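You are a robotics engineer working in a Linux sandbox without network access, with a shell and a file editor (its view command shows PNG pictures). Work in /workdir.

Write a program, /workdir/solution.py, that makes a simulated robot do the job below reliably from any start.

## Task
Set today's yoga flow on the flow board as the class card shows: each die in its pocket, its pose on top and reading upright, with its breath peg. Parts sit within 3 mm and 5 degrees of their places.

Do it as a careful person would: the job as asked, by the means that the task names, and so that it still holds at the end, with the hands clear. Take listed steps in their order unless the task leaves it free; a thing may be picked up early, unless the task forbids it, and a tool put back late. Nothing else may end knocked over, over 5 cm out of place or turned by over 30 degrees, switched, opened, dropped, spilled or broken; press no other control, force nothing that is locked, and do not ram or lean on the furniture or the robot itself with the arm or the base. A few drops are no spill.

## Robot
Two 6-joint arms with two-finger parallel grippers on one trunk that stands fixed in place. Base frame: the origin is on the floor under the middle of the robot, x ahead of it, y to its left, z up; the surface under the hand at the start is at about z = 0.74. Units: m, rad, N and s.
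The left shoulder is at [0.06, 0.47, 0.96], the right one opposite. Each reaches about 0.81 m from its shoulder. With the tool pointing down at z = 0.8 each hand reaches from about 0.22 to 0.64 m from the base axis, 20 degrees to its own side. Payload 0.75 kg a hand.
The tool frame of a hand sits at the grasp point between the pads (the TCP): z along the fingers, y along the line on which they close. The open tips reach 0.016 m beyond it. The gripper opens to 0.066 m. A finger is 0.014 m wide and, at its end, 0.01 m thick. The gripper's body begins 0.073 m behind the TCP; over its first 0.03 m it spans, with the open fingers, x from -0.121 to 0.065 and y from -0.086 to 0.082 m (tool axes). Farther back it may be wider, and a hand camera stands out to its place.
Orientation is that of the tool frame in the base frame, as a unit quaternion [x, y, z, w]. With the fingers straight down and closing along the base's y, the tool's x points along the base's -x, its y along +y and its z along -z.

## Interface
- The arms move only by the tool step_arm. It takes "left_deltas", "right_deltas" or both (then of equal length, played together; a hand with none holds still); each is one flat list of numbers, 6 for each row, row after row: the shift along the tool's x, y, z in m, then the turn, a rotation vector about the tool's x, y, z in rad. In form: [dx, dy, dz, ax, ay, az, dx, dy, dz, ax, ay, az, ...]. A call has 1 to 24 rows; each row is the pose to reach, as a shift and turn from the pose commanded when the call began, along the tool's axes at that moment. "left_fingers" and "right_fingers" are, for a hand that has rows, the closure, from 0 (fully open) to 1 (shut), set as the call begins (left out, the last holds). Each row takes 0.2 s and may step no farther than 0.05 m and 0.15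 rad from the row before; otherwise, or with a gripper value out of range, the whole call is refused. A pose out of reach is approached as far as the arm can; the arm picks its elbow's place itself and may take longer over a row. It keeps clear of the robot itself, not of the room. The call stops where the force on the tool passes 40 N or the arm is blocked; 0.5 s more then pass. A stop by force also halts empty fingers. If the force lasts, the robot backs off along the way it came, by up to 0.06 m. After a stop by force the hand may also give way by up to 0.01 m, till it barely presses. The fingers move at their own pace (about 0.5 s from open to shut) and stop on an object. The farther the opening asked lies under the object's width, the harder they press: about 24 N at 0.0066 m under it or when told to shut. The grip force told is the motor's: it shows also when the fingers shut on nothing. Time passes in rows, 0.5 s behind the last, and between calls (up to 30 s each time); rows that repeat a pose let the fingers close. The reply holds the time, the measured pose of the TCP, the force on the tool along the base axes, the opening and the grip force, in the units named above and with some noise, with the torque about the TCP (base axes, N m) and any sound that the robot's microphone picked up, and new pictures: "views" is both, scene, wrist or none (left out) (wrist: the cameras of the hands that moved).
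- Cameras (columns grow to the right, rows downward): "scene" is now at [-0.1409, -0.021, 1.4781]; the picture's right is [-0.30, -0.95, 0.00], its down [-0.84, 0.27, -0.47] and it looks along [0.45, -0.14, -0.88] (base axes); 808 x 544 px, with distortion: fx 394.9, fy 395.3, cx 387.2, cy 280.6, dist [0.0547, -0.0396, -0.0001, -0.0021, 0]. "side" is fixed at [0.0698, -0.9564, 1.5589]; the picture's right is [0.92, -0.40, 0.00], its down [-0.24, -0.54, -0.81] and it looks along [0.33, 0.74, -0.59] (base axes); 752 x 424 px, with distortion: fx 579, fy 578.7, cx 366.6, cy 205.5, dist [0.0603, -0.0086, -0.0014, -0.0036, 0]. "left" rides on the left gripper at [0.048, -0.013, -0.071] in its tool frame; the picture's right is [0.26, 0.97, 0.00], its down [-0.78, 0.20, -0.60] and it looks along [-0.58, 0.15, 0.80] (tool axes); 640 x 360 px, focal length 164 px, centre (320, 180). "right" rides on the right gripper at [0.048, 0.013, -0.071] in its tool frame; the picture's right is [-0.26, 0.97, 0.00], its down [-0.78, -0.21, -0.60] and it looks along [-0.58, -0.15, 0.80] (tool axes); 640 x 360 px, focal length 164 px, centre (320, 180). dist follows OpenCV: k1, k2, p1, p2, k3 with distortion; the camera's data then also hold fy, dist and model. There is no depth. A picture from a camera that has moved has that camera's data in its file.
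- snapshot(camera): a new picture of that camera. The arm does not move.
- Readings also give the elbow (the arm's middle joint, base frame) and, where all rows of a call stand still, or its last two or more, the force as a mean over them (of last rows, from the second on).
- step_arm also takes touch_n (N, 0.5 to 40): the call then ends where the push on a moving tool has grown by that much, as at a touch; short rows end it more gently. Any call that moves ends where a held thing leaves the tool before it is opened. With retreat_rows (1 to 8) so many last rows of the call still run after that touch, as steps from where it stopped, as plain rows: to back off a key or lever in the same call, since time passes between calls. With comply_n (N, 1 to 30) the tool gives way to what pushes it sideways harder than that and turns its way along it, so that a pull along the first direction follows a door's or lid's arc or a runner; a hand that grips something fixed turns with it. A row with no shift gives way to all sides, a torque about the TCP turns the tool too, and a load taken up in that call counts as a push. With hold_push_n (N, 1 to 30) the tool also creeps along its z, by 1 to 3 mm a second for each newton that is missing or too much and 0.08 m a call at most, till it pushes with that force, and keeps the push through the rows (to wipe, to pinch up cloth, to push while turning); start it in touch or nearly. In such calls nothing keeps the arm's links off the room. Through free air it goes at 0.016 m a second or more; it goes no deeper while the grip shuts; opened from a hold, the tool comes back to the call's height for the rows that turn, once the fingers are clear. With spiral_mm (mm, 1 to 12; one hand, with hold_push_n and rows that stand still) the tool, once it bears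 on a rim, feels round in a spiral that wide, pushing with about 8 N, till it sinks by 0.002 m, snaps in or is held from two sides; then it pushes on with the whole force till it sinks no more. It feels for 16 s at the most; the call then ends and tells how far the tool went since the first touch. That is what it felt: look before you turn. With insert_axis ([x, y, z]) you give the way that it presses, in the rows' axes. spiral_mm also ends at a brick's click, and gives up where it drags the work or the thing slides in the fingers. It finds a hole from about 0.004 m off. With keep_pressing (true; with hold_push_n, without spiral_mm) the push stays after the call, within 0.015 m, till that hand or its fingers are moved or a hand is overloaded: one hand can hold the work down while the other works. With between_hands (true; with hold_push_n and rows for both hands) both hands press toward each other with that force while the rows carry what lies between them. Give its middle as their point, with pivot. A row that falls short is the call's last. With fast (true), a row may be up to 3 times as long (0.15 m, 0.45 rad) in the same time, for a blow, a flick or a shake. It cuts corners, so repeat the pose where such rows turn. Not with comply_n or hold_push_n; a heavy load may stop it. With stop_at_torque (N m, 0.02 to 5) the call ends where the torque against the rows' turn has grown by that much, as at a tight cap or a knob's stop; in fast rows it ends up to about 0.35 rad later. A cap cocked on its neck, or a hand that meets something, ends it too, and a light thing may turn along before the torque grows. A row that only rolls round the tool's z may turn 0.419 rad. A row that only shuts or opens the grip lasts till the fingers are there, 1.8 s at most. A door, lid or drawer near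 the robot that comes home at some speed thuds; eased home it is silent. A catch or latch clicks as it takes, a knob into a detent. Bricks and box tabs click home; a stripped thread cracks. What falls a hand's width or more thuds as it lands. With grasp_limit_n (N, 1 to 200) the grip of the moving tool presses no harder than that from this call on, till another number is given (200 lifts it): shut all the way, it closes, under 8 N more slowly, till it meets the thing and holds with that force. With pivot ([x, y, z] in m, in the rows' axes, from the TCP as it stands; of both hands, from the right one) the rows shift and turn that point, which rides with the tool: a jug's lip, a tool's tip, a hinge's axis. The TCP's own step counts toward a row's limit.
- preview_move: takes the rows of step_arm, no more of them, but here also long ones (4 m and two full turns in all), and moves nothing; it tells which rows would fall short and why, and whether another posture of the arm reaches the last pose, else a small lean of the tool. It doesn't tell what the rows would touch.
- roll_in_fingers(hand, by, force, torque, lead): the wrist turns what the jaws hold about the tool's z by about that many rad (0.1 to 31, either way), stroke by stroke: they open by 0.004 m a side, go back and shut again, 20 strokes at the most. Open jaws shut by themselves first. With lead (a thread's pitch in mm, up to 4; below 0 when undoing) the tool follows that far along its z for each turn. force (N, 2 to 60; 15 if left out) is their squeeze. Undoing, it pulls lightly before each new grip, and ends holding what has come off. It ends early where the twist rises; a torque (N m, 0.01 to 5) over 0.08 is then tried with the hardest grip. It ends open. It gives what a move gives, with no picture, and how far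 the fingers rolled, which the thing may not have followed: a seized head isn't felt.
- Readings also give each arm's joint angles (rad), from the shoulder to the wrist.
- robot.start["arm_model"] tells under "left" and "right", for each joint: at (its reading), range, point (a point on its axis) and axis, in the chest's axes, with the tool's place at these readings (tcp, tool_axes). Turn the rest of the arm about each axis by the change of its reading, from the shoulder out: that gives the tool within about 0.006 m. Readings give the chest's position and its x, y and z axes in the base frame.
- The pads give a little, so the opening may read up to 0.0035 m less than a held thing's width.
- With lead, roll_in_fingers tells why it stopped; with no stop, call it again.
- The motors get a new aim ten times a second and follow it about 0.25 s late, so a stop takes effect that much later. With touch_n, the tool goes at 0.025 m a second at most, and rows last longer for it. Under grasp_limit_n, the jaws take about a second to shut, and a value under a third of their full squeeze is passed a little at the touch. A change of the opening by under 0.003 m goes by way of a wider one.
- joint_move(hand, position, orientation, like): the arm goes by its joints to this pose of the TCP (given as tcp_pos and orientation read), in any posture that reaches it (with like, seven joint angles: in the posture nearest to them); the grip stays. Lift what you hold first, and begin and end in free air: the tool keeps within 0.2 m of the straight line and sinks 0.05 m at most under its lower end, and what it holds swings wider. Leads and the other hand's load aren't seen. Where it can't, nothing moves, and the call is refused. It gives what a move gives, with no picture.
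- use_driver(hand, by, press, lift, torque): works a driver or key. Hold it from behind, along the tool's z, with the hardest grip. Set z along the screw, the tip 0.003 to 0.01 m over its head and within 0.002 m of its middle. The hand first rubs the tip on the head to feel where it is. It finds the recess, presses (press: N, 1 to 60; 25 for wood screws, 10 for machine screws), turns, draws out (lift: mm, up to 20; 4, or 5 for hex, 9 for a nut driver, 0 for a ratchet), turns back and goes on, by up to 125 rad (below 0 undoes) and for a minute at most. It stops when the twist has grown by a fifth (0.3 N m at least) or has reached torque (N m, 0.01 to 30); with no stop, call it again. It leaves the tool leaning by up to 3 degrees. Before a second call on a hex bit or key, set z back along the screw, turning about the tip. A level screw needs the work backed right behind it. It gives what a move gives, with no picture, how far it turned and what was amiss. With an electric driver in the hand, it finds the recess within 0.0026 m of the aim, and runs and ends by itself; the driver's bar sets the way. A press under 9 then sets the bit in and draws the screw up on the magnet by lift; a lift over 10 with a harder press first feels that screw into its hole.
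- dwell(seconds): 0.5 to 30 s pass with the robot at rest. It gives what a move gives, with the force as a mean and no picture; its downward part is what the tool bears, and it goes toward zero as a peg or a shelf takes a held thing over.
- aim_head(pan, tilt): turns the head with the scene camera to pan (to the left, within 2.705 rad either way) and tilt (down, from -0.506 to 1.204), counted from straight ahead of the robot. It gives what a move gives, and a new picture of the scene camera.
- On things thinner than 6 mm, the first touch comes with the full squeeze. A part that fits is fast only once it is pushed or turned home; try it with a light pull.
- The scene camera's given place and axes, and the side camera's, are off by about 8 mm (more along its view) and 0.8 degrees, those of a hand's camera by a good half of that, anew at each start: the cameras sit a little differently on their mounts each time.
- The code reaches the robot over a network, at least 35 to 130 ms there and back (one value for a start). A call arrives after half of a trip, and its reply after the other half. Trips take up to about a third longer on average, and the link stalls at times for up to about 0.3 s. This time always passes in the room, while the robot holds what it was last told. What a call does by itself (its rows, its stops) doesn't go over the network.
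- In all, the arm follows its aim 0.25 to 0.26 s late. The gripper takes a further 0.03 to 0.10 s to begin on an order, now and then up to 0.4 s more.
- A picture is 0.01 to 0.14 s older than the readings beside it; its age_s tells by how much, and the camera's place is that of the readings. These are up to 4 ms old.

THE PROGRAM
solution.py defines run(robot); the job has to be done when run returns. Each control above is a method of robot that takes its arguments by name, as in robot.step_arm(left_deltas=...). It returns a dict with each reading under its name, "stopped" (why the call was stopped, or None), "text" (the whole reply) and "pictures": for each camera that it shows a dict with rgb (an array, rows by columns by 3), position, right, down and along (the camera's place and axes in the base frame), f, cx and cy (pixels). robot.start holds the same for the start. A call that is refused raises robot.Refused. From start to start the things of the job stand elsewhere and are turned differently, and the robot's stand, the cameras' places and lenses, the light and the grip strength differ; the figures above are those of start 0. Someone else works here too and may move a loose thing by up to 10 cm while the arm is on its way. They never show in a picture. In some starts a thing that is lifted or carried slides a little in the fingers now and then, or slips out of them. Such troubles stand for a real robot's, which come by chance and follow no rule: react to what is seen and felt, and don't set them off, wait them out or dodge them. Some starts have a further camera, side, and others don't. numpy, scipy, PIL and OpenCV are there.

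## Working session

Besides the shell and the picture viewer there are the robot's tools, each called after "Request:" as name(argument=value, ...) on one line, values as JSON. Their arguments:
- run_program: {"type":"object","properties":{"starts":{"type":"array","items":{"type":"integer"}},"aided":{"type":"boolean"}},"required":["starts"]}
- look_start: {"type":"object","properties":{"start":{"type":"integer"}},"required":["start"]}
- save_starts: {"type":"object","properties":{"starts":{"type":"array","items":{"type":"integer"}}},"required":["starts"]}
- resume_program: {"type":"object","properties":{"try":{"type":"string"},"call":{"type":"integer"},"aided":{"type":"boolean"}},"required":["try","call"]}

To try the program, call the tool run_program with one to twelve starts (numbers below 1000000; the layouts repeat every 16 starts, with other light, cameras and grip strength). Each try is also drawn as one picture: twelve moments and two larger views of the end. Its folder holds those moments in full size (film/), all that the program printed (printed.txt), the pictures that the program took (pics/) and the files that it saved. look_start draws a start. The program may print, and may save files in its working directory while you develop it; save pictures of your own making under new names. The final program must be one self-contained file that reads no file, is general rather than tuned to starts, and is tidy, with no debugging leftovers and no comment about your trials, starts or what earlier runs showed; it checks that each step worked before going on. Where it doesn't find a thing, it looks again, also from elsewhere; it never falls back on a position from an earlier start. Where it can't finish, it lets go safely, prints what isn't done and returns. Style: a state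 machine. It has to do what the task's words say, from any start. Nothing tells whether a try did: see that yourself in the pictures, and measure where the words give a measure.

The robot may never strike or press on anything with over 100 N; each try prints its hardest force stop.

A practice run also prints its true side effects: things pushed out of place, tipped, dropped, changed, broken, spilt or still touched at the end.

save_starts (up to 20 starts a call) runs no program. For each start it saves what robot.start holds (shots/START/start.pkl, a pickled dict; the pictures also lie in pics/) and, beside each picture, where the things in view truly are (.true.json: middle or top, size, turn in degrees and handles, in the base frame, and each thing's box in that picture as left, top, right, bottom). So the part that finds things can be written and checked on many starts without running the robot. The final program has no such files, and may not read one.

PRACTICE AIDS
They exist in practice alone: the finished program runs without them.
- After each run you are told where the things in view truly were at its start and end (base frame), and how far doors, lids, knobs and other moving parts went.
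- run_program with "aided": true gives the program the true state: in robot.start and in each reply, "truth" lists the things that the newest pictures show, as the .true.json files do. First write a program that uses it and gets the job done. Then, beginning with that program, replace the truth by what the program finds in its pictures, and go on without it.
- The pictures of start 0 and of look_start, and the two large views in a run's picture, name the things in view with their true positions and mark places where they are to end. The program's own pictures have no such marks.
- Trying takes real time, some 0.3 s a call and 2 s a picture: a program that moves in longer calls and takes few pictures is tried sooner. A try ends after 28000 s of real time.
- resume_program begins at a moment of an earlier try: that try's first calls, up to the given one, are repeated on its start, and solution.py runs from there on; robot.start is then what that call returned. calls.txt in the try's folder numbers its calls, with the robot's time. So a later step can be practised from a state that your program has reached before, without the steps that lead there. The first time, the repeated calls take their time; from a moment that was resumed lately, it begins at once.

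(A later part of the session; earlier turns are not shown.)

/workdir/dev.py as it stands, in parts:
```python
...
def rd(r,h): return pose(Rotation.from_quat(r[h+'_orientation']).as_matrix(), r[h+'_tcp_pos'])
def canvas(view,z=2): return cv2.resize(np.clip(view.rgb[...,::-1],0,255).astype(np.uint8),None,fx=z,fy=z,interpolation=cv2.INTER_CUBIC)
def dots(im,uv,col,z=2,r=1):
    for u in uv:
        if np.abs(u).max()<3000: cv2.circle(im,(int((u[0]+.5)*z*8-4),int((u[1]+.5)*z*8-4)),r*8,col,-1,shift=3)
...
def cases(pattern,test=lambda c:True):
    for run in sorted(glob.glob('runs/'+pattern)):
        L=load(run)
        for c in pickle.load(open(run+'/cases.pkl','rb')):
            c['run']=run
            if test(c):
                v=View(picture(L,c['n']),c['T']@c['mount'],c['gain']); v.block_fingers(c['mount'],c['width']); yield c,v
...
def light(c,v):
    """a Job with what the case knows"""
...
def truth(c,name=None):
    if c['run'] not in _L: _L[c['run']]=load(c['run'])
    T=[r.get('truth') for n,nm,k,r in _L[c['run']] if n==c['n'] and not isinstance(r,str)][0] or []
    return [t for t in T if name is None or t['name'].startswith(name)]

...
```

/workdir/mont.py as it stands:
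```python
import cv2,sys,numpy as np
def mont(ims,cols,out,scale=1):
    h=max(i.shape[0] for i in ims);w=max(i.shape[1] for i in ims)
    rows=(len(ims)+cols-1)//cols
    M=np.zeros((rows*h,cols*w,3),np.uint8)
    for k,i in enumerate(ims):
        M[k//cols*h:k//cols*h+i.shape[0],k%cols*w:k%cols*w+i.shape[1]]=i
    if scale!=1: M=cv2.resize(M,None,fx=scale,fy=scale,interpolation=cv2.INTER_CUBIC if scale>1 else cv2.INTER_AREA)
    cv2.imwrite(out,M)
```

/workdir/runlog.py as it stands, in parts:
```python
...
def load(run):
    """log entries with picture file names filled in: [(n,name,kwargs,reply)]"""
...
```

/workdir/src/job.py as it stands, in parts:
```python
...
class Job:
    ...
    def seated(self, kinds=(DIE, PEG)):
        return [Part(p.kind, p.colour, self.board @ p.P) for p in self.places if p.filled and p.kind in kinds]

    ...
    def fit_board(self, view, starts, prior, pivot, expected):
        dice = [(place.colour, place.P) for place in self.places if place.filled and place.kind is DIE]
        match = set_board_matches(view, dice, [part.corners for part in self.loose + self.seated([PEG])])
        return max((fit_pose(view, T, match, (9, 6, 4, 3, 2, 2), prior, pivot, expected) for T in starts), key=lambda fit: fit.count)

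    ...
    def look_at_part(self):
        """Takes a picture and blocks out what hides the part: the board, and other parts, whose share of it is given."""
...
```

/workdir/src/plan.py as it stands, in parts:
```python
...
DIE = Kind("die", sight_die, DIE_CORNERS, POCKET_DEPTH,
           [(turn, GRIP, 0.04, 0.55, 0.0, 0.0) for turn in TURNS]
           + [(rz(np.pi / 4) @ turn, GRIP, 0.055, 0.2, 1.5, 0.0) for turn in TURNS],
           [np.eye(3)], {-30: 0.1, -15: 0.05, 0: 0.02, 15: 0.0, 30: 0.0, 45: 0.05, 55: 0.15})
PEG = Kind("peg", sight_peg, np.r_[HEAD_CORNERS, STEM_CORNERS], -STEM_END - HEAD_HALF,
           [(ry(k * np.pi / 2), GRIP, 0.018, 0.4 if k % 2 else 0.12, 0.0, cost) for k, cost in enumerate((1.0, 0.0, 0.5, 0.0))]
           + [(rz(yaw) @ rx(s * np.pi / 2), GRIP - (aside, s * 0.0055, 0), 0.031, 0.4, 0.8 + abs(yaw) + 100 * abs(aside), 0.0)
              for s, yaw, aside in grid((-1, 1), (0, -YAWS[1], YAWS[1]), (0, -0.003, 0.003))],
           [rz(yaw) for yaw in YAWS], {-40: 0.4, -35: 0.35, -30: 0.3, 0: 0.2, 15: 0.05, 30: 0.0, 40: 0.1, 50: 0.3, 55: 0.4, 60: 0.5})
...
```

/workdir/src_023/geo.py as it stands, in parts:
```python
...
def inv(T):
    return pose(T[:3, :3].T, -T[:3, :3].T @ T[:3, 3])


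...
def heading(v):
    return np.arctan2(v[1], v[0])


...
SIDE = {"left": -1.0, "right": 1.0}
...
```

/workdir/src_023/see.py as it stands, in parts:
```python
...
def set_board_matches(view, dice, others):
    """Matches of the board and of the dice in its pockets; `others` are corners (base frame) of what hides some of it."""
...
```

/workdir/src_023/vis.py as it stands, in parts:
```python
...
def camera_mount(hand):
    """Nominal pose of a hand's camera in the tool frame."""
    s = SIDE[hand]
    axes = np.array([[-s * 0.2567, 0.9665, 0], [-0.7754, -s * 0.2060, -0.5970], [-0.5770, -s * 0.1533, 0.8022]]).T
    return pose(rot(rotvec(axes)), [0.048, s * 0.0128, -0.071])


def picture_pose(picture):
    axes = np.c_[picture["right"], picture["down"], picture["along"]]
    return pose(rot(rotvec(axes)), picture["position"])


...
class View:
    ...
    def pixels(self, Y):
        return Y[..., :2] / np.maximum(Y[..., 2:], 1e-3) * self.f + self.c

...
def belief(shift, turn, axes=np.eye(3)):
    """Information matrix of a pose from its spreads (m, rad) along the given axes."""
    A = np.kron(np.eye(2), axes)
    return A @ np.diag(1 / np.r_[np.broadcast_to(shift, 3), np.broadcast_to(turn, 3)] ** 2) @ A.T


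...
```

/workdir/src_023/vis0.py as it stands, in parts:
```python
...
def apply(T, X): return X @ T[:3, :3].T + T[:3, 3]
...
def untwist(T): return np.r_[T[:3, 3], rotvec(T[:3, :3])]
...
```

```bash
cd /workdir && cat > t81.py <<'E'
from dev import *
out=[]
for c,v in cases('024_start135',lambda c:c['n'] in (352,709)):
    j=light(c,v); j.view=v; j.look_at_part()
    T=inv(v.T)@j.board
    f=j.fit_board(v,[T],belief(.005,.03),inv(j.arm.mount)[:3,3],T)
    print(c['n'],c['why'],f.support,f.count,(v.T@f.T@j.place.P-j.board@j.place.P)[:3,3]*1e3)
    dice=[(p.colour,p.P) for p in j.places if p.filled and p.kind is DIE]
    m=set_board_matches(v,dice,[p.corners for p in j.loose+j.seated([PEG])])
    im=canvas(v)
    X,uv,n,w=m(T,9); dots(im,v.pixels(apply(T,X)),(255,0,0)); 
    X,uv,n,w=m(f.T,2); dots(im,v.pixels(apply(f.T,X)),(0,0,255)); dots(im,uv[w>.02],(0,255,0))
    out.append(im[:400,300:1000])
cv2.imwrite('v/a.png',np.hstack(out))
E
python3 t81.py; grep -n "board #" runs/024_start135/trace.txt | awk '{print $4}' | sort -t/ -k1 -n | head -20; grep -h "board #" runs/019_*/trace.txt runs/024_*/trace.txt | awk '{split($3,a,"/"); print a[1], a[2]}' | sort -n | head -30;  grep -h "board #" runs/019_*/trace.txt runs/024_*/trace.txt | awk '{split($3,a,"/"); print a[2], a[1]}' | sort -n | head -30; grep -h "board #" runs/019_*/trace.txt runs/024_*/trace.txt | wc -l
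```

```text
352 sight_held 0.2608695652173913 18 [-1.2  0.4  0.2]
709 sight_held 0.08695652173913043 8 [ 0.1  0.7 -0.5]
#352
#709
0.38/132
0.43/135
0.53/210
0.54/279
0.57/44
0.60/77
0.61/357
0.61/377
0.62/140
0.62/379
0.64/110
0.67/148
0.67/153
0.67/427
0.67/86
0.67/87
0.68/132
0.68/158
#352 
#354 
#709 
0.31 129
0.31 36
0.32 138
0.34 140
0.35 141
0.36 128
0.37 149
0.38 127
0.38 132
0.39 134
0.39 65
0.40 110
0.40 241
0.41 109
0.41 128
0.41 138
0.41 156
0.41 170
0.41 170
0.41 99
0.42 122
0.42 128
0.42 143
0.42 162
0.42 180
0.43 120
0.43 135
 #352
 #354
 #709
21 0.60
21 0.95
22 0.63
23 1.00
24 1.00
25 0.66
25 0.96
25 1.00
25 1.00
28 1.00
29 0.78
31 0.89
32 0.56
32 0.65
32 0.71
33 0.77
35 0.78
36 0.31
37 0.76
37 0.95
38 0.63
38 0.93
39 0.67
40 0.78
41 0.44
42 0.84
43 0.93
1012
```

```bash
cd /workdir && cat src/see.py
```

```text
# ---------------------------------------------------------------- dice

# A face's frame holds its right, its up and its normal. Opposite faces show the same pose.
FACES = [np.eye(3), rx(np.pi)] + [rz(k * np.pi / 2) @ np.roll(np.eye(3), 1, 0) for k in range(4)]
FACE_POSE = (0, 0, 1, 2, 1, 2)
TURNS = [np.round(rz(k * np.pi / 2) @ face.T) for face in FACES for k in range(4)]
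DIE_CREASES = box_creases(np.full(3, DIE_HALF - DIE_ROUND), 0.003)
DIE_CORNERS = grid(*[(-DIE_HALF, DIE_HALF)] * 3)
FACE_CELLS = grid(*[np.linspace(-0.017, 0.017, 24)] * 2)


def printed(name, xy, blur):
    """Ink of a pose at points of its face, blurred by so many metres."""
    cell = 2 * DIE_HALF / FONT.shape[1]
    face = cv2.GaussianBlur(FONT[POSES.index(name)], (0, 0), blur / cell)
    return sample(face, (xy * [1, -1] + DIE_HALF) / cell - 0.5)


def stroke_edges(name):
    """Points on the outline of a pose's figure, with the direction into the ink."""
    xy = grid(np.arange(-0.018, 0.018, 0.0002), np.arange(-0.006, 0.018, 0.0002))
    xy = xy[np.abs(printed(name, xy, 0.0005) - 0.5) < 0.04]
    xy = xy[np.unique(np.round(xy / 0.0025), axis=0, return_index=True)[1]]
    slope = [printed(name, xy + d, 0.0008) - printed(name, xy - d, 0.0008) for d in 0.0004 * np.eye(2)]
    return np.c_[xy, np.full(len(xy), DIE_HALF)], unit(np.c_[slope[0], slope[1], np.zeros(len(xy))])


STROKES = {name: stroke_edges(name) for name in POSES}


def ink_level(rgb, colour):
    return -rgb[..., :2].mean(-1) if colour == "yellow" else rgb.min(-1)


def normalised(rows, floor=1e-6):
    rows = rows - rows.mean(-1, keepdims=True)
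    return rows / np.sqrt((rows ** 2).sum(-1, keepdims=True) + floor ** 2 * rows.shape[-1])


def facing(T, least):
    """The faces of a die at pose T (camera frame) that show, with the cosine of their slant."""
    eye = inv(T)[:3, 3]
    slants = [unit(eye - DIE_HALF * face[:, 2]) @ face[:, 2] for face in FACES]
    return [(k, slant) for k, slant in enumerate(slants) if slant > least]


def without_shading(level, free):
    """The values at a face's free cells, less their smooth part."""
    sums, shares = (cv2.GaussianBlur(np.float32(x).reshape(24, 24), (0, 0), 4).ravel() for x in (level * free, free))
    return level[free] - sums[free] / shares[free]


def ink_score(view, T, colour, mask):
    """How well the faces in view show the poses that this die would show there, up to 1."""
    total = weights = 0.0
    for k, slant in facing(T, 0.15):
        uv = view.pixels(apply(T, np.c_[FACE_CELLS, np.full(len(FACE_CELLS), DIE_HALF)] @ FACES[k].T))
        free = view.clear(uv, mask)
        if free.mean() > 0.3:
            blur = max(0.0006, 0.7 * T[2, 3] / view.f[0] / np.sqrt(slant))
            wanted = without_shading(printed(DICE[colour][FACE_POSE[k]], FACE_CELLS, blur), free)
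            seen = without_shading(ink_level(sample(view.rgb, uv), colour), free)
            weight = free.mean() * slant ** 1.5
            total += weight * normalised(wanted) @ normalised(seen, 0.02 * GREY)
            weights += weight
    return total / (weights + 0.02)


def die_matches(view, colour, mask):
    def match(T, reach):
        outline = rounded_outline(DIE_CREASES, DIE_ROUND, inv(T)[:3, 3])
        if colour == "black":
            found = [weighted(bright_edges(view, T, *outline, reach, mask, 0.06), 0.5)]
        else:
            found = [colour_edges(view, T, *outline, reach, mask, colour)]
        for k, _ in facing(T, 0.3) if T[2, 3] < 0.0016 * view.f[0] else []:
            X, into = (part @ FACES[k].T for part in STROKES[DICE[colour][FACE_POSE[k]]])
            bright = -into if colour == "yellow" else into
            found.append(bright_edges(view, T, X, np.cross(into, FACES[k][:, 2]), bright, reach, mask, 0.05))
        return joined(*found)
    return match


def die_guesses(view, colour, height, allowed, count):
    """Poses of a die whose top face, at that height, matches the picture best."""
    cell = 0.002
    xs, ys = (np.arange(low, high, cell) for low, high in WORK_AREA.T)
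    points = grid(xs, ys, [height]).reshape(len(xs), len(ys), 3)
    Y = apply(inv(view.T), points)
    uv = view.pixels(Y)
    shown = view.clear(uv) & (Y[..., 2] > 0.02) & (view.T[2, 3] - height > 0.25 * np.linalg.norm(Y, axis=-1))
    rgb = sample(view.rgb, uv)
    level = ink_level(rgb, colour)
    if colour == "black":
        ink = cv2.dilate(level, np.ones((13, 13), np.uint8))
        own = ramp(rgb.max(-1), 0.72 * ink, 0.55 * ink) * ramp(rgb.max(-1) - level, 0.22 * ink, 0.12 * ink)
    else:
        own = sample(view.colour(colour), uv)
    gate = cv2.blur(own * shown, (17, 17), borderType=cv2.BORDER_CONSTANT) * allowed(points)
    places = np.argwhere(gate[9:-9, 9:-9] > 0.25) + 9
    disc = grid(*[np.arange(-9, 10)] * 2)
    disc = disc[np.linalg.norm(disc, axis=1) < 9.3]
    patches = normalised(level[tuple(np.moveaxis(places[:, None] + disc, -1, 0))], 0.04 * GREY)
    if not len(places):
        return []
    blur = max(0.001, 0.8 * np.median(Y[..., 2][tuple(places.T)]) / view.f[0])
    turns = [rz(yaw) @ FACES[k].T for k in (0, 2, 3) for yaw in np.arange(48) * np.pi / 24]
    wanted = [printed(name, np.concatenate([disc * cell @ rz(yaw)[:2, :2] for yaw in np.arange(48) * np.pi / 24]), blur)
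              for name in DICE[colour]]
    scores = patches @ normalised(np.reshape(wanted, (len(turns), -1))).T * ramp(gate[tuple(places.T)], 0.1, 0.45)[:, None]
    guesses = []
    for _ in range(count):
        i, k = np.unravel_index(scores.argmax(), scores.shape)
        if scores[i, k] > 0.35:
            guesses.append((scores[i, k], pose(turns[k], points[tuple(places[i])] - DIE_HALF * UP)))
        scores[np.abs(places - places[i]).max(1) < 3] = 0
    return guesses


def resting_belief(view, shift, turn):
    return belief(shift, turn, view.T[:3, :3].T)


def find_die(view, colour, levels):
    """The die's pose in the base frame and its score. `levels` are heights it may rest on, each with where that holds."""
    best = (0.0, None)
    for floor, allowed in levels:
        for _, W in die_guesses(view, colour, floor + 2 * DIE_HALF, allowed, 3):
            T = inv(view.T) @ W
            loose = 1 if floor == TABLE else 3
            prior = resting_belief(view, (0.006, 0.006, 0.002 * loose), (0.02 * loose, 0.02 * loose, 0.15))
            fit = fit_pose(view, T, die_matches(view, colour, view.blocked), (3, 3, 2, 2), prior, T[:3, 3])
            score, k = max((ink_score(view, fit.T @ pose(turn), colour, view.blocked), k) for k, turn in enumerate(TURNS))
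            score *= ramp(fit.support, 0.2, 0.6)
            if score > best[0]:
                best = (score, view.T @ fit.T @ pose(TURNS[k]))
    return best


def find_tilted_die(view, colour, allowed):
    """The same for a die that has fallen and leans on something; its place is surer than its attitude."""
    best = (0.0, None)
    for uv, radius, _ in patch_middles(solid_patches(view, colour)):
        place = view.on_plane(uv, BOARD_TOP + 0.01)
        if 0.4 < radius * apply(inv(view.T), place)[2] / (DIE_HALF * view.f[0]) < 1.6 and allowed(place):
            score, W = search_die(view, colour, place)
            if score > max(best[0], 0.55):
                best = (score, pose(W[:3, :3], view.on_plane(view.project(W[:3, 3]), place[2])))
    return best


# ---------------------------------------------------------------- pegs

RING = np.array([rz(a)[:, 0] for a in np.arange(28) * np.pi / 14])
HEAD_CORNERS = np.concatenate([RING * r + z * UP for r, z in (
    (HEAD_RADIUS, HEAD_ROUND - HEAD_HALF), (HEAD_RADIUS, HEAD_HALF - HEAD_ROUND),
    (HEAD_RADIUS - HEAD_ROUND, -HEAD_HALF), (HEAD_RADIUS - HEAD_ROUND, HEAD_HALF))])
STEM_CORNERS = np.concatenate([RING * STEM_RADIUS + z * UP for z in (-HEAD_HALF, STEM_END)])


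def cylinder_outline(radius, low, high, rounding, eye):
    """Outline of an upright cylinder with rounded rims, seen from `eye`."""
    core = radius - rounding
    ends = np.repeat([[0, 0, -1.0], [0, 0, 1.0]], len(RING), 0)
    ring = np.tile(RING, (2, 1))
    parts = [rounded_outline((ring * core + np.where(ends < 0, low + rounding, high - rounding) * UP, ring, ends), rounding, eye)]
    if np.hypot(*eye[:2]) > 1.5 * radius:
        heights = np.linspace(low + rounding, high - rounding, 10)[1:-1, None] * UP
        for side in (-1, 1):
            n = rz(heading(eye) + side * np.arccos(radius / np.hypot(*eye[:2])))[:, 0]
            parts.append((n * radius + heights, np.tile(UP, (8, 1)), np.tile(n, (8, 1))))
    return joined(*parts)


def peg_matches(view, colour, mask):
    def match(T, reach):
        outline = cylinder_outline(HEAD_RADIUS, -HEAD_HALF, HEAD_HALF, HEAD_ROUND, inv(T)[:3, 3])
        return colour_edges(view, T, *outline, reach, mask, colour)
    return match


def head_surface():
    """Points on a peg's head, with their normals and the area that each stands for."""
    side = [(n * HEAD_RADIUS + z * UP, n, [1.0] * 3) for n in RING for z in np.linspace(-0.007, 0.007, 5)]
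    ends = [(n * r + s * HEAD_HALF * UP, s * UP, [r / 0.008] * 3) for n in RING for r in (0.003, 0.005, 0.007) for s in (-1, 1)]
    X, n, area = np.moveaxis(np.array(side + ends), 1, 0)
    return X, n, area[:, 0]


HEAD_SURFACE = head_surface()


def peg_masks(view, T):
    """The pixels of a peg's head and of as much of its stem as shows."""
    head, stem = (view.draw(np.zeros_like(view.blocked), apply(T, corners)) for corners in (HEAD_CORNERS, STEM_CORNERS))
    return (head & ~stem, stem) if inv(T)[2, 3] < -HEAD_HALF else (head, stem & ~head)


def lit_from_above(view, T, mask):
    """Correlation of a head's brightness with how far its surface faces up."""
    X, n, area = HEAD_SURFACE
    uv = view.pixels(apply(T, X))
    weight = area * np.maximum((unit(inv(T)[:3, 3] - X) * n).sum(1), 0) * view.clear(uv, mask) + 1e-9
    level = np.log(sample(view.rgb, uv).max(-1) + 10)
    spread = np.cov(level, np.maximum(n @ (view.T @ T)[2, :3], 0), aweights=weight)
    return spread[0, 1] / np.sqrt((spread[0, 0] + 0.002) * (spread[1, 1] + 0.002))


def peg_score(view, T, colour, own):
    """How well a peg at this pose covers its patch `own` and no more, with a little for its stem and its shading."""
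    head, stem = peg_masks(view, T)
    left, top, w, h = cv2.boundingRect(head | stem)
    if w * h == 0:
        return 0.0
    shading = lit_from_above(view, T, view.blocked | stem)
    reach = 1 + int(0.003 * view.f[0] / T[2, 3])
    window = np.s_[max(0, top - reach):top + h + reach, max(0, left - reach):left + w + reach]
    head, stem, free, own = head[window], stem[window], view.blocked[window] == 0, own[window]
    wood = view.colour("wood")[window] - view.colour(colour)[window]
    near = (cv2.dilate(head, np.ones((2 * reach + 1,) * 2, np.uint8)) > 0) & free
    head, own = (part | (stem * wood > 0.5) for part in (head, own))
    overlap = (own * head)[near].sum() / (np.maximum(own, head)[near].sum() + 0.15 * (head > free).sum() + 1)
    wood = wood[(stem > 0) & free]
    return overlap * (0.9 + 0.3 * shading + 0.3 * (wood - 0.4).sum() / (len(wood) + 0.05 * head.sum() + 1))


def peg_attitudes(floor, near):
    """The ways a peg can rest, each with its handicap: on its stem, seated, on its head, on its side or aslant."""
    yield np.eye(3), floor - STEM_END, 0.0
    if floor == BOARD_TOP:
        yield np.eye(3), floor + HEAD_HALF, 0.0
    yield rx(np.pi), floor + HEAD_HALF, 0.04 if near else 0.2
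    for yaw in np.arange(6) * np.pi / 6:
        yield rz(yaw) @ ry(np.pi / 2), floor + HEAD_RADIUS, 0.12
    for yaw, slant in grid(np.arange(8) * np.pi / 4, (0.4, 1.0)) if near else []:
        yield rz(yaw) @ ry(slant), floor + HEAD_HALF, 0.2


def solid_patches(view, colour):
    """The pixels of that colour, with the gleams inside them filled in."""
    own = cv2.morphologyEx((view.colour(colour) > 0.45).astype(np.uint8), cv2.MORPH_CLOSE, np.ones((3, 3), np.uint8))
    outlines, _ = cv2.findContours(own, cv2.RETR_EXTERNAL, cv2.CHAIN_APPROX_SIMPLE)
    return cv2.drawContours(own, outlines, -1, 1, -1) & (view.blocked == 0)


def patch_middles(own):
    """Middles of the patches, each with its inner radius in pixels and the size of the whole patch."""
    _, labels, stats, _ = cv2.connectedComponentsWithStats(own)
    depth = cv2.GaussianBlur(cv2.distanceTransform(np.pad(own, 1), cv2.DIST_L2, 5)[1:-1, 1:-1], (0, 0), 1)
    for _ in range(40):
        _, radius, _, (u, v) = cv2.minMaxLoc(depth)
        if radius < 1.2:
            return
        radius, area, middle = radius + 0.8, stats[labels[v, u], cv2.CC_STAT_AREA], np.array([u, v])
        patch = np.argwhere(labels == labels[v, u])[:, ::-1]
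        for _ in range(3):
            middle = patch[np.linalg.norm(patch - middle, axis=1) < 1.5 * radius].mean(0)
        yield middle, radius, area
        cv2.circle(depth, tuple(middle.round().astype(int).tolist()), int(1.7 * radius + 1), 0, -1)
        depth[v, u] = 0
        if area > 40 * radius ** 2 or radius > 45:
            depth[labels == labels[v, u]] = 0


def on_table(view, p):
    """Whether bare table shows round this place, as it does not round a pattern on the floor."""
    uv = view.project(np.concatenate([RING * r for r in (0.022, 0.032)]) + p)
    return sample(view.colour("grey"), uv[view.clear(uv)]).sum() > 0.3 * view.clear(uv).sum()


def find_pegs(view, colour, levels, farthest):
    """Scores and poses (base frame) of the pegs of that colour, the best first."""
    own, pegs = solid_patches(view, colour), []
    for uv, radius, area in patch_middles(own):
        best = (0.0, None)
        for floor, allowed in levels:
            for R, height, handicap in peg_attitudes(floor, view.T[2, 3] < TABLE + NEAR):
                W = pose(R, view.on_plane(uv, height))
                T = inv(view.T) @ W
                size = HEAD_RADIUS * view.f[0] / T[2, 3]
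                if not (0.4 < radius / size < 1.9 and area < 25 * size ** 2 and np.linalg.norm(T[:3, 3]) < farthest
                        and allowed(W[:3, 3]) and (floor > TABLE or on_table(view, W[:3, 3]))):
                    continue
                aslant = 0.1 < abs(R[2, 2]) < 0.99
                prior = resting_belief(view, (0.006, 0.006, 0.003), (0.3, 0.3, 0.3) if aslant else (0.02, 0.02, 0.3))
                reach = int(np.clip(0.4 * size, 2, 7))
                fit = fit_pose(view, T, peg_matches(view, colour, view.blocked), (reach + 1, reach, 2, 2), prior, T[:3, 3])
                for T in [fit.T, fit.T @ pose(rx(np.pi))] if abs(R[2, 2]) < 0.99 else [fit.T]:
                    W = view.T @ T
                    score = peg_score(view, T, colour, own) * (0.7 + 0.3 * fit.support) - handicap - ((W[2, 3] - height) / 0.025) ** 2
                    if score > best[0]:
                        best = (score, W)
        if best[0] > 0.4:
            pegs.append(best)
    kept = []
    for score, W in sorted(pegs, key=lambda peg: -peg[0]):
        if all(np.linalg.norm(W[:2, 3] - other[:2, 3]) > 0.016 for _, other in kept):
            kept.append((score, W))
    return kept


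# ---------------------------------------------------------------- things seen again

def refit(view, T, match, prior, shakes):
    """The fit from near pose T; if that is poor, the best of the fits from T shaken in these ways."""
    def fit_from(start):
        return fit_pose(view, start, match, (9, 6, 4, 3, 2, 2), prior, T[:3, 3], T)

    fit = fit_from(T)
    if fit.support < 0.7:
        fit = max([fit] + [fit_from(pose(rot(x[3:]) @ T[:3, :3], T[:3, 3] + x[:3])) for x in shakes], key=lambda fit: fit.count)
    return fit


def sight_die(view, T, colour, prior, shakes):
    """Score and pose (camera frame) of a die that is believed to be near T."""
    fit = refit(view, T, die_matches(view, colour, view.blocked), prior, shakes)
    score, k = max((ink_score(view, fit.T @ pose(turn), colour, view.blocked) - 0.04 * (k > 0), k) for k, turn in enumerate(TURNS))
    if k > 0:
        fit = refit(view, fit.T @ pose(TURNS[k]), die_matches(view, colour, view.blocked), prior, [])
    return score * ramp(fit.support, 0.2, 0.6), fit.T


def search_die(view, colour, place):
    """Score and pose (base frame) of a die that lies near this place in any attitude."""
    T, found = inv(view.T) @ pose(p=place), []
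    for start in likely_poses(view, colour, box_creases(np.full(3, DIE_HALF - 0.001), 0.008), T, T[:3, 3], np.diag(np.repeat((0.006, 0.4), 3) ** 2), 16):
        start = max((start @ pose(turn) for turn in TURNS), key=lambda T: ink_score(view, T, colour, view.blocked))
        score, start = sight_die(view, start, colour, belief(0.005, 0.2), [])
        found.append((score, view.T @ start))
    return max(found, key=lambda die: die[0])


def held_peg_matches(view, colour):
    """Near by, the stem shows too, and an end of the head that is seen at a slant gleams and loses its colour."""
    def match(T, reach):
        eye = inv(T)[:3, 3]
        head = cylinder_outline(HEAD_RADIUS, -HEAD_HALF, HEAD_HALF, HEAD_ROUND, eye)
        gleams = (head[2][:, 2] * np.sign(eye[2]) > 0.3) & (abs(unit(eye)[2]) < 0.65)
        found = [colour_edges(view, T, *(part[~gleams] for part in head), reach, view.blocked, colour)]
        if reach <= 4:
            stem = cylinder_outline(STEM_RADIUS, STEM_END, -HEAD_HALF, STEM_ROUND, eye)
            behind_head = view.draw(view.blocked.copy(), apply(T, HEAD_CORNERS * 1.08))
            found += [any_edges(view, T, *stem, reach, behind_head),
                      weighted(any_edges(view, T, *(part[gleams] for part in head), reach, view.blocked), 0.6)]
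        return joined(*found)
    return match


def sight_peg(view, T, colour, prior, shakes):
    fit = refit(view, T, held_peg_matches(view, colour), prior, shakes)
    return peg_score(view, fit.T, colour, solid_patches(view, colour)) * ramp(fit.support, 0.1, 0.45), fit.T


def set_board_matches(view, dice, others):
    """Matches of the board and of the dice in its pockets; `others` are corners (base frame) of what hides some of it."""
    def hidden_by(bodies, mask):
        mask = mask.copy()
        for corners in bodies:
            view.draw(mask, corners)
        return cv2.dilate(mask, np.ones((3, 3), np.uint8))

    behind_others = hidden_by([apply(inv(view.T), corners) for corners in others], view.blocked)

    def match(T, reach):
        found = [board_matches(view, hidden_by([apply(T @ P, DIE_CORNERS) for _, P in dice], behind_others))(T, reach)]
        for colour, P in dice:
            X, uv, n, w = die_matches(view, colour, behind_others)(T @ P, reach)
            found.append((apply(P, X), uv, n, 0.15 * w))
        return joined(*found)
    return match
```

View /workdir/v/a.png

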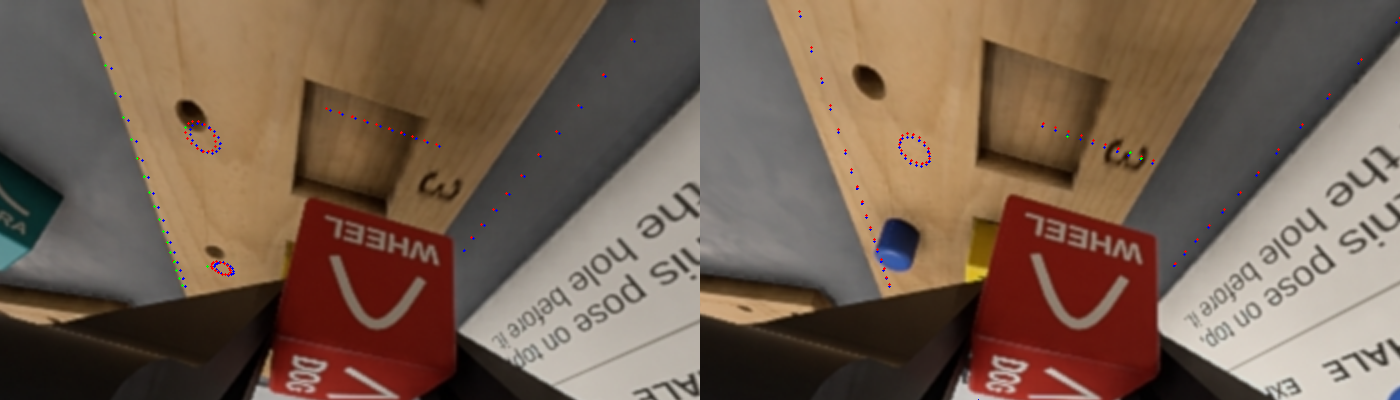

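```bash
cd /workdir && cat > t82.py <<'E'
from dev import *
for c,v in cases('024_start135',lambda c:c['n'] in (352,709) or c['n']%25==0):
    print(c['n'],c['hand'],c['why'],'believed',c['board'][:3,3]*1e3,np.degrees(heading(c['board'][:3,0])),[(t['centre'],t['yaw']) for t in truth(c,'flow board')])
E
python3 t82.py; grep -n -B14 -A12 "!! insert #352" runs/024_start135/trace.txt | cut -c1-220;  grep -n -B14 -A12 "!! insert #709" runs/024_start135/trace.txt | cut -c1-220
```

```text
75 right locate believed [ 555.6   77.9  766. ] -95.55290995434723 [([0.549, 0.079, 0.753], -95.0)]
350 left sight_held believed [ 555.6   77.9  766. ] -95.55290995434723 [([0.549, 0.079, 0.753], -95.0)]
352 left sight_held believed [ 555.6   77.9  766. ] -95.55290995434723 [([0.549, 0.079, 0.753], -95.0)]
400 right sight_held believed [ 555.6   77.9  766. ] -95.55290995434723 [([0.549, 0.079, 0.753], -95.0)]
475 right sight_held believed [ 555.6   77.9  766. ] -95.55290995434723 [([0.549, 0.079, 0.753], -95.0)]
709 left sight_held believed [ 555.6   77.9  766. ] -95.55290995434723 [([0.549, 0.079, 0.753], -95.0)]
725 left sight_held believed [ 555.6   77.9  766. ] -95.55290995434723 [([0.549, 0.079, 0.753], -95.0)]
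900 left sight_held believed [ 555.6   77.9  766. ] -95.55290995434723 [([0.549, 0.079, 0.753], -95.0)]
236-    held #340 H [  4.2   0.1  11.9] d [-0.  -0.   0.1] [ 0.1 -0.1  0.1] s0.89
237-carry #340 t=768 ->SET_DOWN L(-45,15)@[ 416  154  773]
238-      glide #341 lag [-0.5 -0.6  0.3] z 772.9
239-    locate #344 [ 0.2 -0.3 -0.5] [-0.  -0.  -0.1]
240-set_down #344 t=774 ->APPROACH 
241-    locate #346 [-0.5 -0.8 -0.6] [ 0.   0.  -0.1]
242-approach #346 t=778 ->GRASP L(-135,30)@[ 416  155  772] hold 0
243-      glide #347 lag [ 0.9  0.5  0.5] z 772.1
244-      glide #349 lag [ 0.2  0.5 -1.9] z 819.7
245-    held #350 H [  3.1   0.2  12.8]  s0.91
246-grasp #350 t=784 ->CARRY w 39.2
247-    held #352 H [  3.1   0.2  13. ] d [-0.   0.   0.2] [-0.   0.1  0. ] s0.91
248-carry #352 t=787 ->INSERT L(-95,30)@[ 575  114  787]
249-  !! sight_board #352 the board does not show where it was
250:  !! insert #352 the board does not show where it was
251-recover #357 t=796 ->SURVEY 
252-survey #361 t=804 ->CHOOSE pur red tea bla blu ora ora_ board [ 555.6   77.9] -95.6 spots 9
253-choose #361 t=804 ->APPROACH =========== pocket 5 teal at [ 397.5   47.   759.7]
254-    locate #364 [-3.8 -2.5 -0.1] [ 0.2  0.1  0.1]
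255-approach #364 t=817 ->GRASP L(37,-30)@[ 401   50  768] hold 23
256-      glide #365 lag [-0.5  0.8 -1.7] z 766.7
257-      glide #367 lag [-0.2 -0.1 -3.2] z 813.3
258-    held #368 H [  5.    0.2  10.8]  s0.89
259-grasp #368 t=822 ->CARRY w 39.5
260-    DROP 370 teal die at [327.9  -6.3 818.5]
261-  !! carry #372 dropped on purpose
262-  !! carry #372 dropped on purpose
403-  !! grasp #694 the purple die is not in the fingers
404-  !! grasp #694 the purple die is not in the fingers
405-recover #696 t=1498 ->SURVEY 
406-survey #700 t=1507 ->CHOOSE pur red ora board [ 555.6   77.9] -95.6 spots 9
407-choose #700 t=1507 ->APPROACH =========== pocket 3 red at [ 403.8  156.7  759.8]
408-    locate #703 [-1.1 -1.4 -0.7] [ 0.1  0.  -0.1]
409-approach #703 t=1515 ->GRASP L(-125,30)@[ 404  157  772] hold 0
410-      glide #704 lag [-1.5 -0.2 -0.3] z 771.5
411-      glide #706 lag [-1.   1.6 -2.4] z 818.9
412-    held #707 H [  4.1   0.2  11.5]  s0.91
413-grasp #707 t=1520 ->CARRY w 39.0
414-    held #709 H [  4.    0.3  11.8] d [-0.1  0.1  0.3] [-0.4 -0.  -0.3] s0.91
415-carry #709 t=1523 ->INSERT L(-95,30)@[ 575  113  786]
416-  !! sight_board #709 the board does not show where it was
417:  !! insert #709 the board does not show where it was
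418-recover #715 t=1539 ->SURVEY 
419-survey #718 t=1545 ->CHOOSE pur red ora board [ 555.6   77.9] -95.6 spots 9
420-choose #718 t=1545 ->APPROACH =========== pocket 2 purple at [ 351.6   51.5  759.8]
421-    locate #721 [-0.6 -4.   0.9] [ 0.3  0.   1.2]
422-approach #721 t=1554 ->GRASP L(100,-15)@[ 350   54  772] hold 2
423-      glide #722 lag [-0.2  0.6  1. ] z 772.8
424-      glide #724 lag [-1.5  0.5 -1.3] z 820.9
425-    held #725 H [  3.4   0.   13.2]  s0.91
426-grasp #725 t=1559 ->CARRY w 38.8
427-    held #727 H [ 3.6 -0.4 13.1] d [ 0.2 -0.4 -0.1] [ 0.6  0.2  0.6] s0.91
428-carry #727 t=1563 ->INSERT L(85,-15)@[ 582  185  786]
429-    board #727 0.93/124 loc [-0.2 -2.1 -0.3] off [  0.4   4.2  49.4] [-0.1 -0.2 -0.2] F [1.5, 0.0, 0.8] s0.91
```

```bash
cd /workdir && cat > t83.py <<'E'
from dev import *
np.set_printoptions(precision=3,suppress=True,linewidth=200)
L=load('runs/024_start135')
for n,nm,k,r in L:
    if n in (350,351,352,353,707,708,709,710) and not isinstance(r,str):
        print(n,nm,r.get('t'),r.get('left_tcp_pos'),r.get('left_joint angles'),r.get('left_force'),r.get('stopped'), len(k.get('left_deltas',[]))//6, [ (p['position'],p.get('age_s')) for p in r['pictures'].values()])
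        if n in (351,708): print(r['text'][:900])
E
python3 t83.py
```

```text
350 snapshot None None None None None 0 [(array([ 0.465,  0.222,  0.859]), 0.044)]
351 step_arm 786.6 [0.5733, 0.1193, 0.8333] [0.452, 1.124, 0.0, 0.532, 0.482, 1.396, -1.307] [1.9, -0.8, 0.4] None 9 []
t: 786.6
left_tcp_pos: [0.5733, 0.1193, 0.8333]
left_orientation: [0.727, 0.643, -0.198, 0.138]
left_force: [1.9, -0.8, 0.4]
left_moment: [-0.02, -0.01, -0.04]
left_width: 0.0392
left_gripper_force: 31.3
left_joint angles: [0.452, 1.124, 0.0, 0.532, 0.482, 1.396, -1.307]
left_elbow: [0.3303, 0.3397, 1.0348]
right_tcp_pos: [0.2654, -0.549, 1.0566]
right_orientation: [0.005, 1.0, 0.002, -0.007]
right_force: [0.5, 0.8, -0.4]
right_moment: [0.0, -0.01, 0.0]
right_width: 0.0661
right_gripper_force: 0.1
right_joint angles: [-0.367, -0.45, 0.0, 2.021, -0.002, 1.587, -0.356]
right_elbow: [-0.0132, -0.4433, 1.2556]
left joints allow a turn about the tool's z of: [1.745, -4.363]
chest position: [-0.0001, 0.0, 0.96]
chest axes: [[1.0, 0.0, 0.0], [0.0, 1.0, 0.0], [0.0, 0.0, 1.0]]
head pan, tilt: [0.099, 0.902]
352 snapshot None None None None None 0 [(array([ 0.575,  0.195,  0.876]), 0.042)]
353 step_arm 788.2 [0.5733, 0.1199, 0.8522] [0.45, 1.101, 0.0, 0.515, 0.478, 1.429, -1.293] [2.4, -1.4, -1.7] None 3 []
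707 snapshot None None None None None 0 [(array([ 0.438,  0.231,  0.858]), 0.042)]
708 step_arm 1523.1 [0.5704, 0.1198, 0.8277] [0.45, 1.138, 0.0, 0.524, 0.49, 1.41, -1.304] [-4.2, 2.6, -1.1] None 10 []
t: 1523.1
left_tcp_pos: [0.5704, 0.1198, 0.8277]
left_orientation: [0.725, 0.644, -0.206, 0.131]
left_force: [-4.2, 2.6, -1.1]
left_moment: [-0.02, 0.05, -0.05]
left_width: 0.039
left_gripper_force: 30.9
left_joint angles: [0.45, 1.138, 0.0, 0.524, 0.49, 1.41, -1.304]
left_elbow: [0.3281, 0.3438, 1.0345]
right_tcp_pos: [0.2643, -0.5501, 1.0564]
right_orientation: [0.01, 1.0, 0.003, -0.008]
right_force: [0.0, 0.2, -1.0]
right_moment: [-0.01, 0.02, -0.02]
right_width: 0.066
right_gripper_force: 0.1
right_joint angles: [-0.374, -0.45, 0.0, 2.021, 0.0, 1.59, -0.356]
right_elbow: [-0.0118, -0.4437, 1.2568]
left joints allow a turn about the tool's z of: [1.745, -4.363]
chest position: [-0.0001, 0.0, 0.96]
chest axes: [[1.0, 0.0, 0.0], [0.0, 1.0, 0.0], [0.0, 0.0, 1.0]]
head pan, tilt: [0.099, 0.901]
709 snapshot None None None None None 0 [(array([ 0.573,  0.196,  0.869]), 0.05)]
710 step_arm 1525.0 [0.57, 0.1206, 0.8465] [0.45, 1.115, 0.0, 0.51, 0.487, 1.442, -1.288] [2.1, -0.2, -1.5] None 3 []
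```

```bash
cd /workdir && cat > t83.py <<'E'
from dev import *
np.set_printoptions(precision=1,suppress=True,linewidth=200)
rows=[]
for run in sorted(glob.glob('runs/024_*')+glob.glob('runs/019_*')):
    L=load(run); last=None
    for n,nm,k,r in L:
        if isinstance(r,str): continue
        if nm=='snapshot' and k['camera'] in SIDE:
            h=k['camera']; M=inv(rd(last,h))@picture_pose(r['pictures'][h]); rows.append((run,n,h,M,last[h+'_joint angles'],lastk))
        elif 'left_tcp_pos' in r: last=r; lastk=(nm,len(k.get('left_deltas',k.get('right_deltas',[])))//6)
for run in sorted(set(r[0] for r in rows)):
  for h in SIDE:
    R=[r for r in rows if r[0]==run and r[2]==h]; X=np.array([untwist(inv(camera_mount(h))@r[3]) for r in R]); m=np.median(X,0); d=X-m
    bad=[(r[1],r[5],(x[:3]*1e3).round(1).tolist(),np.degrees(x[3:]).round(1).tolist()) for r,x in zip(R,d) if np.linalg.norm(x[:3])>.0025 or np.linalg.norm(x[3:])>.02]
    print(run,h,len(R),d.std(0)*1e3,bad[:6])
E
python3 t83.py
```

```text
runs/019_start100 left 130 [ 0.5  0.4  0.5  1.   1.   0.9] []
runs/019_start100 right 48 [ 0.2  0.3  0.4  0.8  1.   0.9] []
runs/019_start103 left 63 [ 0.9  0.5  0.7  1.3  1.1  1.2] []
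runs/019_start103 right 35 [ 0.8  0.6  0.8  1.   1.   1.6] [(327, ('step_arm', 1), [2.6, -0.4, -0.2], [0.1, 0.0, 0.1])]
runs/019_start104 left 82 [ 0.7  0.7  0.8  1.4  1.5  1.2] [(107, ('step_arm', 3), [-0.6, -2.3, 1.5], [0.2, -0.3, -0.3]), (117, ('step_arm', 5), [0.2, 2.3, 1.1], [-0.1, 0.0, 0.0]), (129, ('step_arm', 15), [-0.8, -1.0, 2.9], [0.3, -0.3, -0.2])]
runs/019_start104 right 22 [ 1.   0.6  0.7  1.1  1.1  1.5] [(21, ('step_arm', 22), [2.2, -0.7, -1.2], [-0.1, -0.1, 0.1])]
runs/019_start105 left 112 [ 0.7  0.4  0.5  1.2  1.2  1. ] []
runs/019_start105 right 15 [ 0.6  0.6  0.7  0.8  1.3  1.2] [(223, ('step_arm', 5), [-1.3, 1.4, 1.7], [-0.1, 0.1, -0.1])]
runs/019_start106 left 61 [ 0.5  0.5  0.8  0.9  1.1  0.9] []
runs/019_start106 right 40 [ 0.7  0.7  0.6  1.2  0.9  1.2] []
runs/019_start107 left 96 [ 0.7  0.4  0.4  1.3  1.2  1.5] []
runs/019_start107 right 26 [ 0.6  0.5  0.8  1.5  1.   1.3] []
runs/019_start109 left 95 [ 1.   0.4  0.8  1.1  1.   1.2] [(96, ('step_arm', 5), [1.5, -0.4, -2.2], [0.2, -0.1, -0.1]), (178, ('step_arm', 22), [2.5, 0.0, -0.1], [0.0, 0.0, 0.0]), (188, ('step_arm', 4), [2.5, 0.3, -0.8], [0.1, -0.0, 0.0]), (225, ('step_arm', 6), [2.6, -0.4, -1.0], [0.0, 0.0, 0.1]), (229, ('step_arm', 4), [2.6, -0.3, -0.9], [0.1, 0.0, 0.0])]
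runs/019_start109 right 8 [ 0.5  0.2  0.6  0.7  0.8  0.5] []
runs/019_start111 left 87 [ 1.1  0.6  0.7  1.2  1.1  1.1] [(113, ('step_arm', 3), [2.5, -0.2, -0.3], [-0.1, -0.0, 0.0])]
runs/019_start111 right 17 [ 0.7  0.4  0.7  1.5  1.2  1.1] []
runs/019_start116 left 174 [ 1.1  0.7  1.   1.3  1.   1. ] [(106, ('step_arm', 1), [-2.5, 0.1, 0.3], [-0.1, 0.0, 0.0]), (110, ('step_arm', 4), [-2.9, 0.2, -0.1], [-0.1, 0.1, 0.0]), (127, ('step_arm', 1), [-2.5, 0.1, 0.3], [-0.0, -0.0, 0.1]), (131, ('step_arm', 4), [-2.6, 0.0, 0.1], [-0.1, -0.0, 0.1]), (184, ('step_arm', 17), [-2.2, -1.3, -1.1], [-0.2, -0.1, 0.0]), (256, ('step_arm', 5), [-1.7, -1.5, -1.4], [-0.1, 0.0, -0.1])]
runs/019_start116 right 14 [ 1.3  0.6  1.1  1.   1.2  1. ] [(371, ('step_arm', 4), [-0.4, -1.0, -2.8], [0.0, 0.1, 0.0]), (382, ('step_arm', 22), [2.6, -1.1, -1.1], [0.1, -0.0, -0.0]), (386, ('step_arm', 5), [3.0, -1.0, -0.8], [-0.0, 0.1, 0.0])]
runs/019_start117 left 46 [ 0.7  0.5  0.6  0.9  1.   1.1] []
runs/019_start117 right 66 [ 0.6  0.6  0.9  1.2  0.9  0.9] []
runs/019_start118 left 90 [ 0.8  0.7  0.9  1.4  1.4  1.4] [(133, ('step_arm', 5), [-0.3, 2.8, -0.2], [-0.2, 0.1, 0.2])]
runs/019_start118 right 12 [ 0.9  0.9  0.9  1.   1.2  1.7] [(320, ('step_arm', 24), [-1.1, -1.9, -1.7], [-0.0, -0.0, 0.2]), (324, ('step_arm', 4), [-1.2, -1.2, -2.1], [0.1, 0.1, 0.1])]
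runs/019_start96 left 48 [ 1.   0.7  0.9  1.2  1.1  0.9] [(67, ('step_arm', 4), [-1.1, 1.3, 2.0], [-0.1, -0.0, -0.1]), (133, ('step_arm', 4), [0.2, 1.5, 2.3], [-0.1, -0.0, -0.0]), (313, ('step_arm', 4), [0.9, 1.1, 2.2], [-0.1, -0.0, 0.0])]
runs/019_start96 right 48 [ 1.   0.7  1.2  0.9  1.   1. ] [(22, ('step_arm', 17), [0.8, 2.1, 1.4], [0.1, -0.1, -0.2]), (27, ('step_arm', 19), [3.6, -1.3, -0.0], [0.0, -0.1, 0.0]), (31, ('step_arm', 4), [3.2, -0.8, 0.1], [-0.0, 0.0, -0.0]), (85, ('step_arm', 4), [1.3, 2.0, 0.7], [0.0, -0.0, 0.1]), (111, ('step_arm', 4), [2.3, -0.8, -1.3], [-0.1, -0.0, -0.0]), (114, ('step_arm', 9), [1.2, 0.6, 2.1], [0.1, 0.1, 0.1])]
runs/024_start131 left 100 [ 0.9  0.6  0.6  1.2  1.1  1.2] []
runs/024_start131 right 39 [ 0.8  0.4  0.8  1.1  1.1  1. ] [(353, ('step_arm', 11), [-2.3, 0.1, 1.5], [0.0, -0.1, -0.0]), (357, ('step_arm', 5), [-2.4, 0.3, 0.9], [-0.0, -0.1, -0.0]), (419, ('step_arm', 4), [-0.6, 1.2, 2.3], [0.0, 0.1, 0.0])]
runs/024_start135 left 182 [ 0.8  0.5  0.6  1.4  1.1  1.2] [(721, ('step_arm', 2), [-0.8, -1.7, -1.7], [-0.2, 0.1, -0.1])]
runs/024_start135 right 132 [ 0.7  0.6  0.7  1.3  1.   1. ] [(253, ('step_arm', 12), [-0.3, 1.5, 2.0], [-0.2, -0.1, -0.1]), (257, ('step_arm', 5), [0.2, 2.0, 2.0], [-0.1, -0.0, -0.0]), (288, ('step_arm', 14), [-2.2, 1.0, 1.5], [0.1, -0.1, -0.0]), (292, ('step_arm', 5), [-2.3, 1.5, 1.5], [0.1, -0.0, -0.1]), (396, ('step_arm', 7), [-0.1, 1.0, 2.6], [-0.1, -0.1, -0.1]), (400, ('step_arm', 4), [0.1, 1.2, 2.5], [-0.2, -0.1, -0.1])]
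runs/024_start138 left 102 [ 0.7  0.4  0.5  1.8  1.5  1.8] []
runs/024_start138 right 37 [ 0.7  0.6  0.6  2.   1.4  1.2] []
runs/024_start140 left 121 [ 0.8  0.5  0.6  0.9  1.1  0.9] []
runs/024_start140 right 22 [ 0.5  0.4  0.6  0.9  1.   0.8] []
runs/024_start143 left 101 [ 1.   0.7  0.7  1.5  1.1  1.3] [(87, ('step_arm', 6), [2.7, 0.1, -0.0], [-0.1, -0.0, 0.1]), (119, ('step_arm', 6), [2.9, -0.6, 0.0], [-0.1, -0.1, -0.1]), (504, ('step_arm', 6), [2.8, 0.2, 0.7], [-0.1, -0.1, 0.1]), (510, ('step_arm', 24), [2.5, -0.8, 0.1], [-0.1, 0.0, 0.1]), (512, ('step_arm', 4), [2.6, -0.9, 0.1], [-0.1, 0.1, 0.1]), (515, ('step_arm', 3), [2.5, -0.9, -0.4], [0.0, 0.0, -0.0])]
runs/024_start143 right 26 [ 0.9  0.8  0.9  1.2  1.2  1.1] [(487, ('step_arm', 9), [-2.9, 1.0, 1.0], [-0.0, -0.1, -0.0]), (491, ('step_arm', 5), [-2.6, 1.2, 0.4], [0.0, 0.1, 0.0])]
runs/024_start148 left 128 [ 0.7  0.7  0.8  1.4  1.2  1.4] []
runs/024_start148 right 16 [ 0.5  0.4  0.7  1.3  1.2  1.1] []
runs/024_start149 left 65 [ 1.   0.6  0.7  1.7  1.4  1.2] [(213, ('step_arm', 4), [2.4, 1.3, 1.2], [0.0, -0.1, -0.1]), (549, ('step_arm', 24), [2.3, 0.7, 0.8], [0.1, -0.1, 0.0]), (551, ('step_arm', 3), [2.8, 0.3, 0.8], [0.0, -0.2, -0.0]), (554, ('step_arm', 2), [2.4, 0.4, 0.5], [0.0, -0.1, -0.0]), (557, ('step_arm', 5), [2.8, 0.7, 0.6], [0.0, -0.1, 0.1])]
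runs/024_start149 right 81 [ 1.2  0.8  1.   1.6  1.3  1.4] [(80, ('step_arm', 7), [2.5, 1.1, -0.2], [-0.1, 0.1, 0.2]), (87, ('step_arm', 9), [-0.3, -0.7, -2.5], [0.2, -0.0, -0.0]), (110, ('step_arm', 7), [-0.8, -1.5, -2.5], [0.2, 0.0, -0.0]), (139, ('step_arm', 4), [-0.2, -1.0, -2.3], [0.1, -0.1, 0.0]), (296, ('step_arm', 9), [0.9, -3.3, -0.9], [0.0, 0.3, 0.3]), (383, ('step_arm', 11), [2.4, 0.6, 0.0], [-0.0, 0.1, 0.2])]
runs/024_start164 left 106 [ 0.8  0.5  0.7  1.6  1.1  1.2] []
runs/024_start164 right 24 [ 1.1  0.6  0.5  1.4  1.   1.1] []
```

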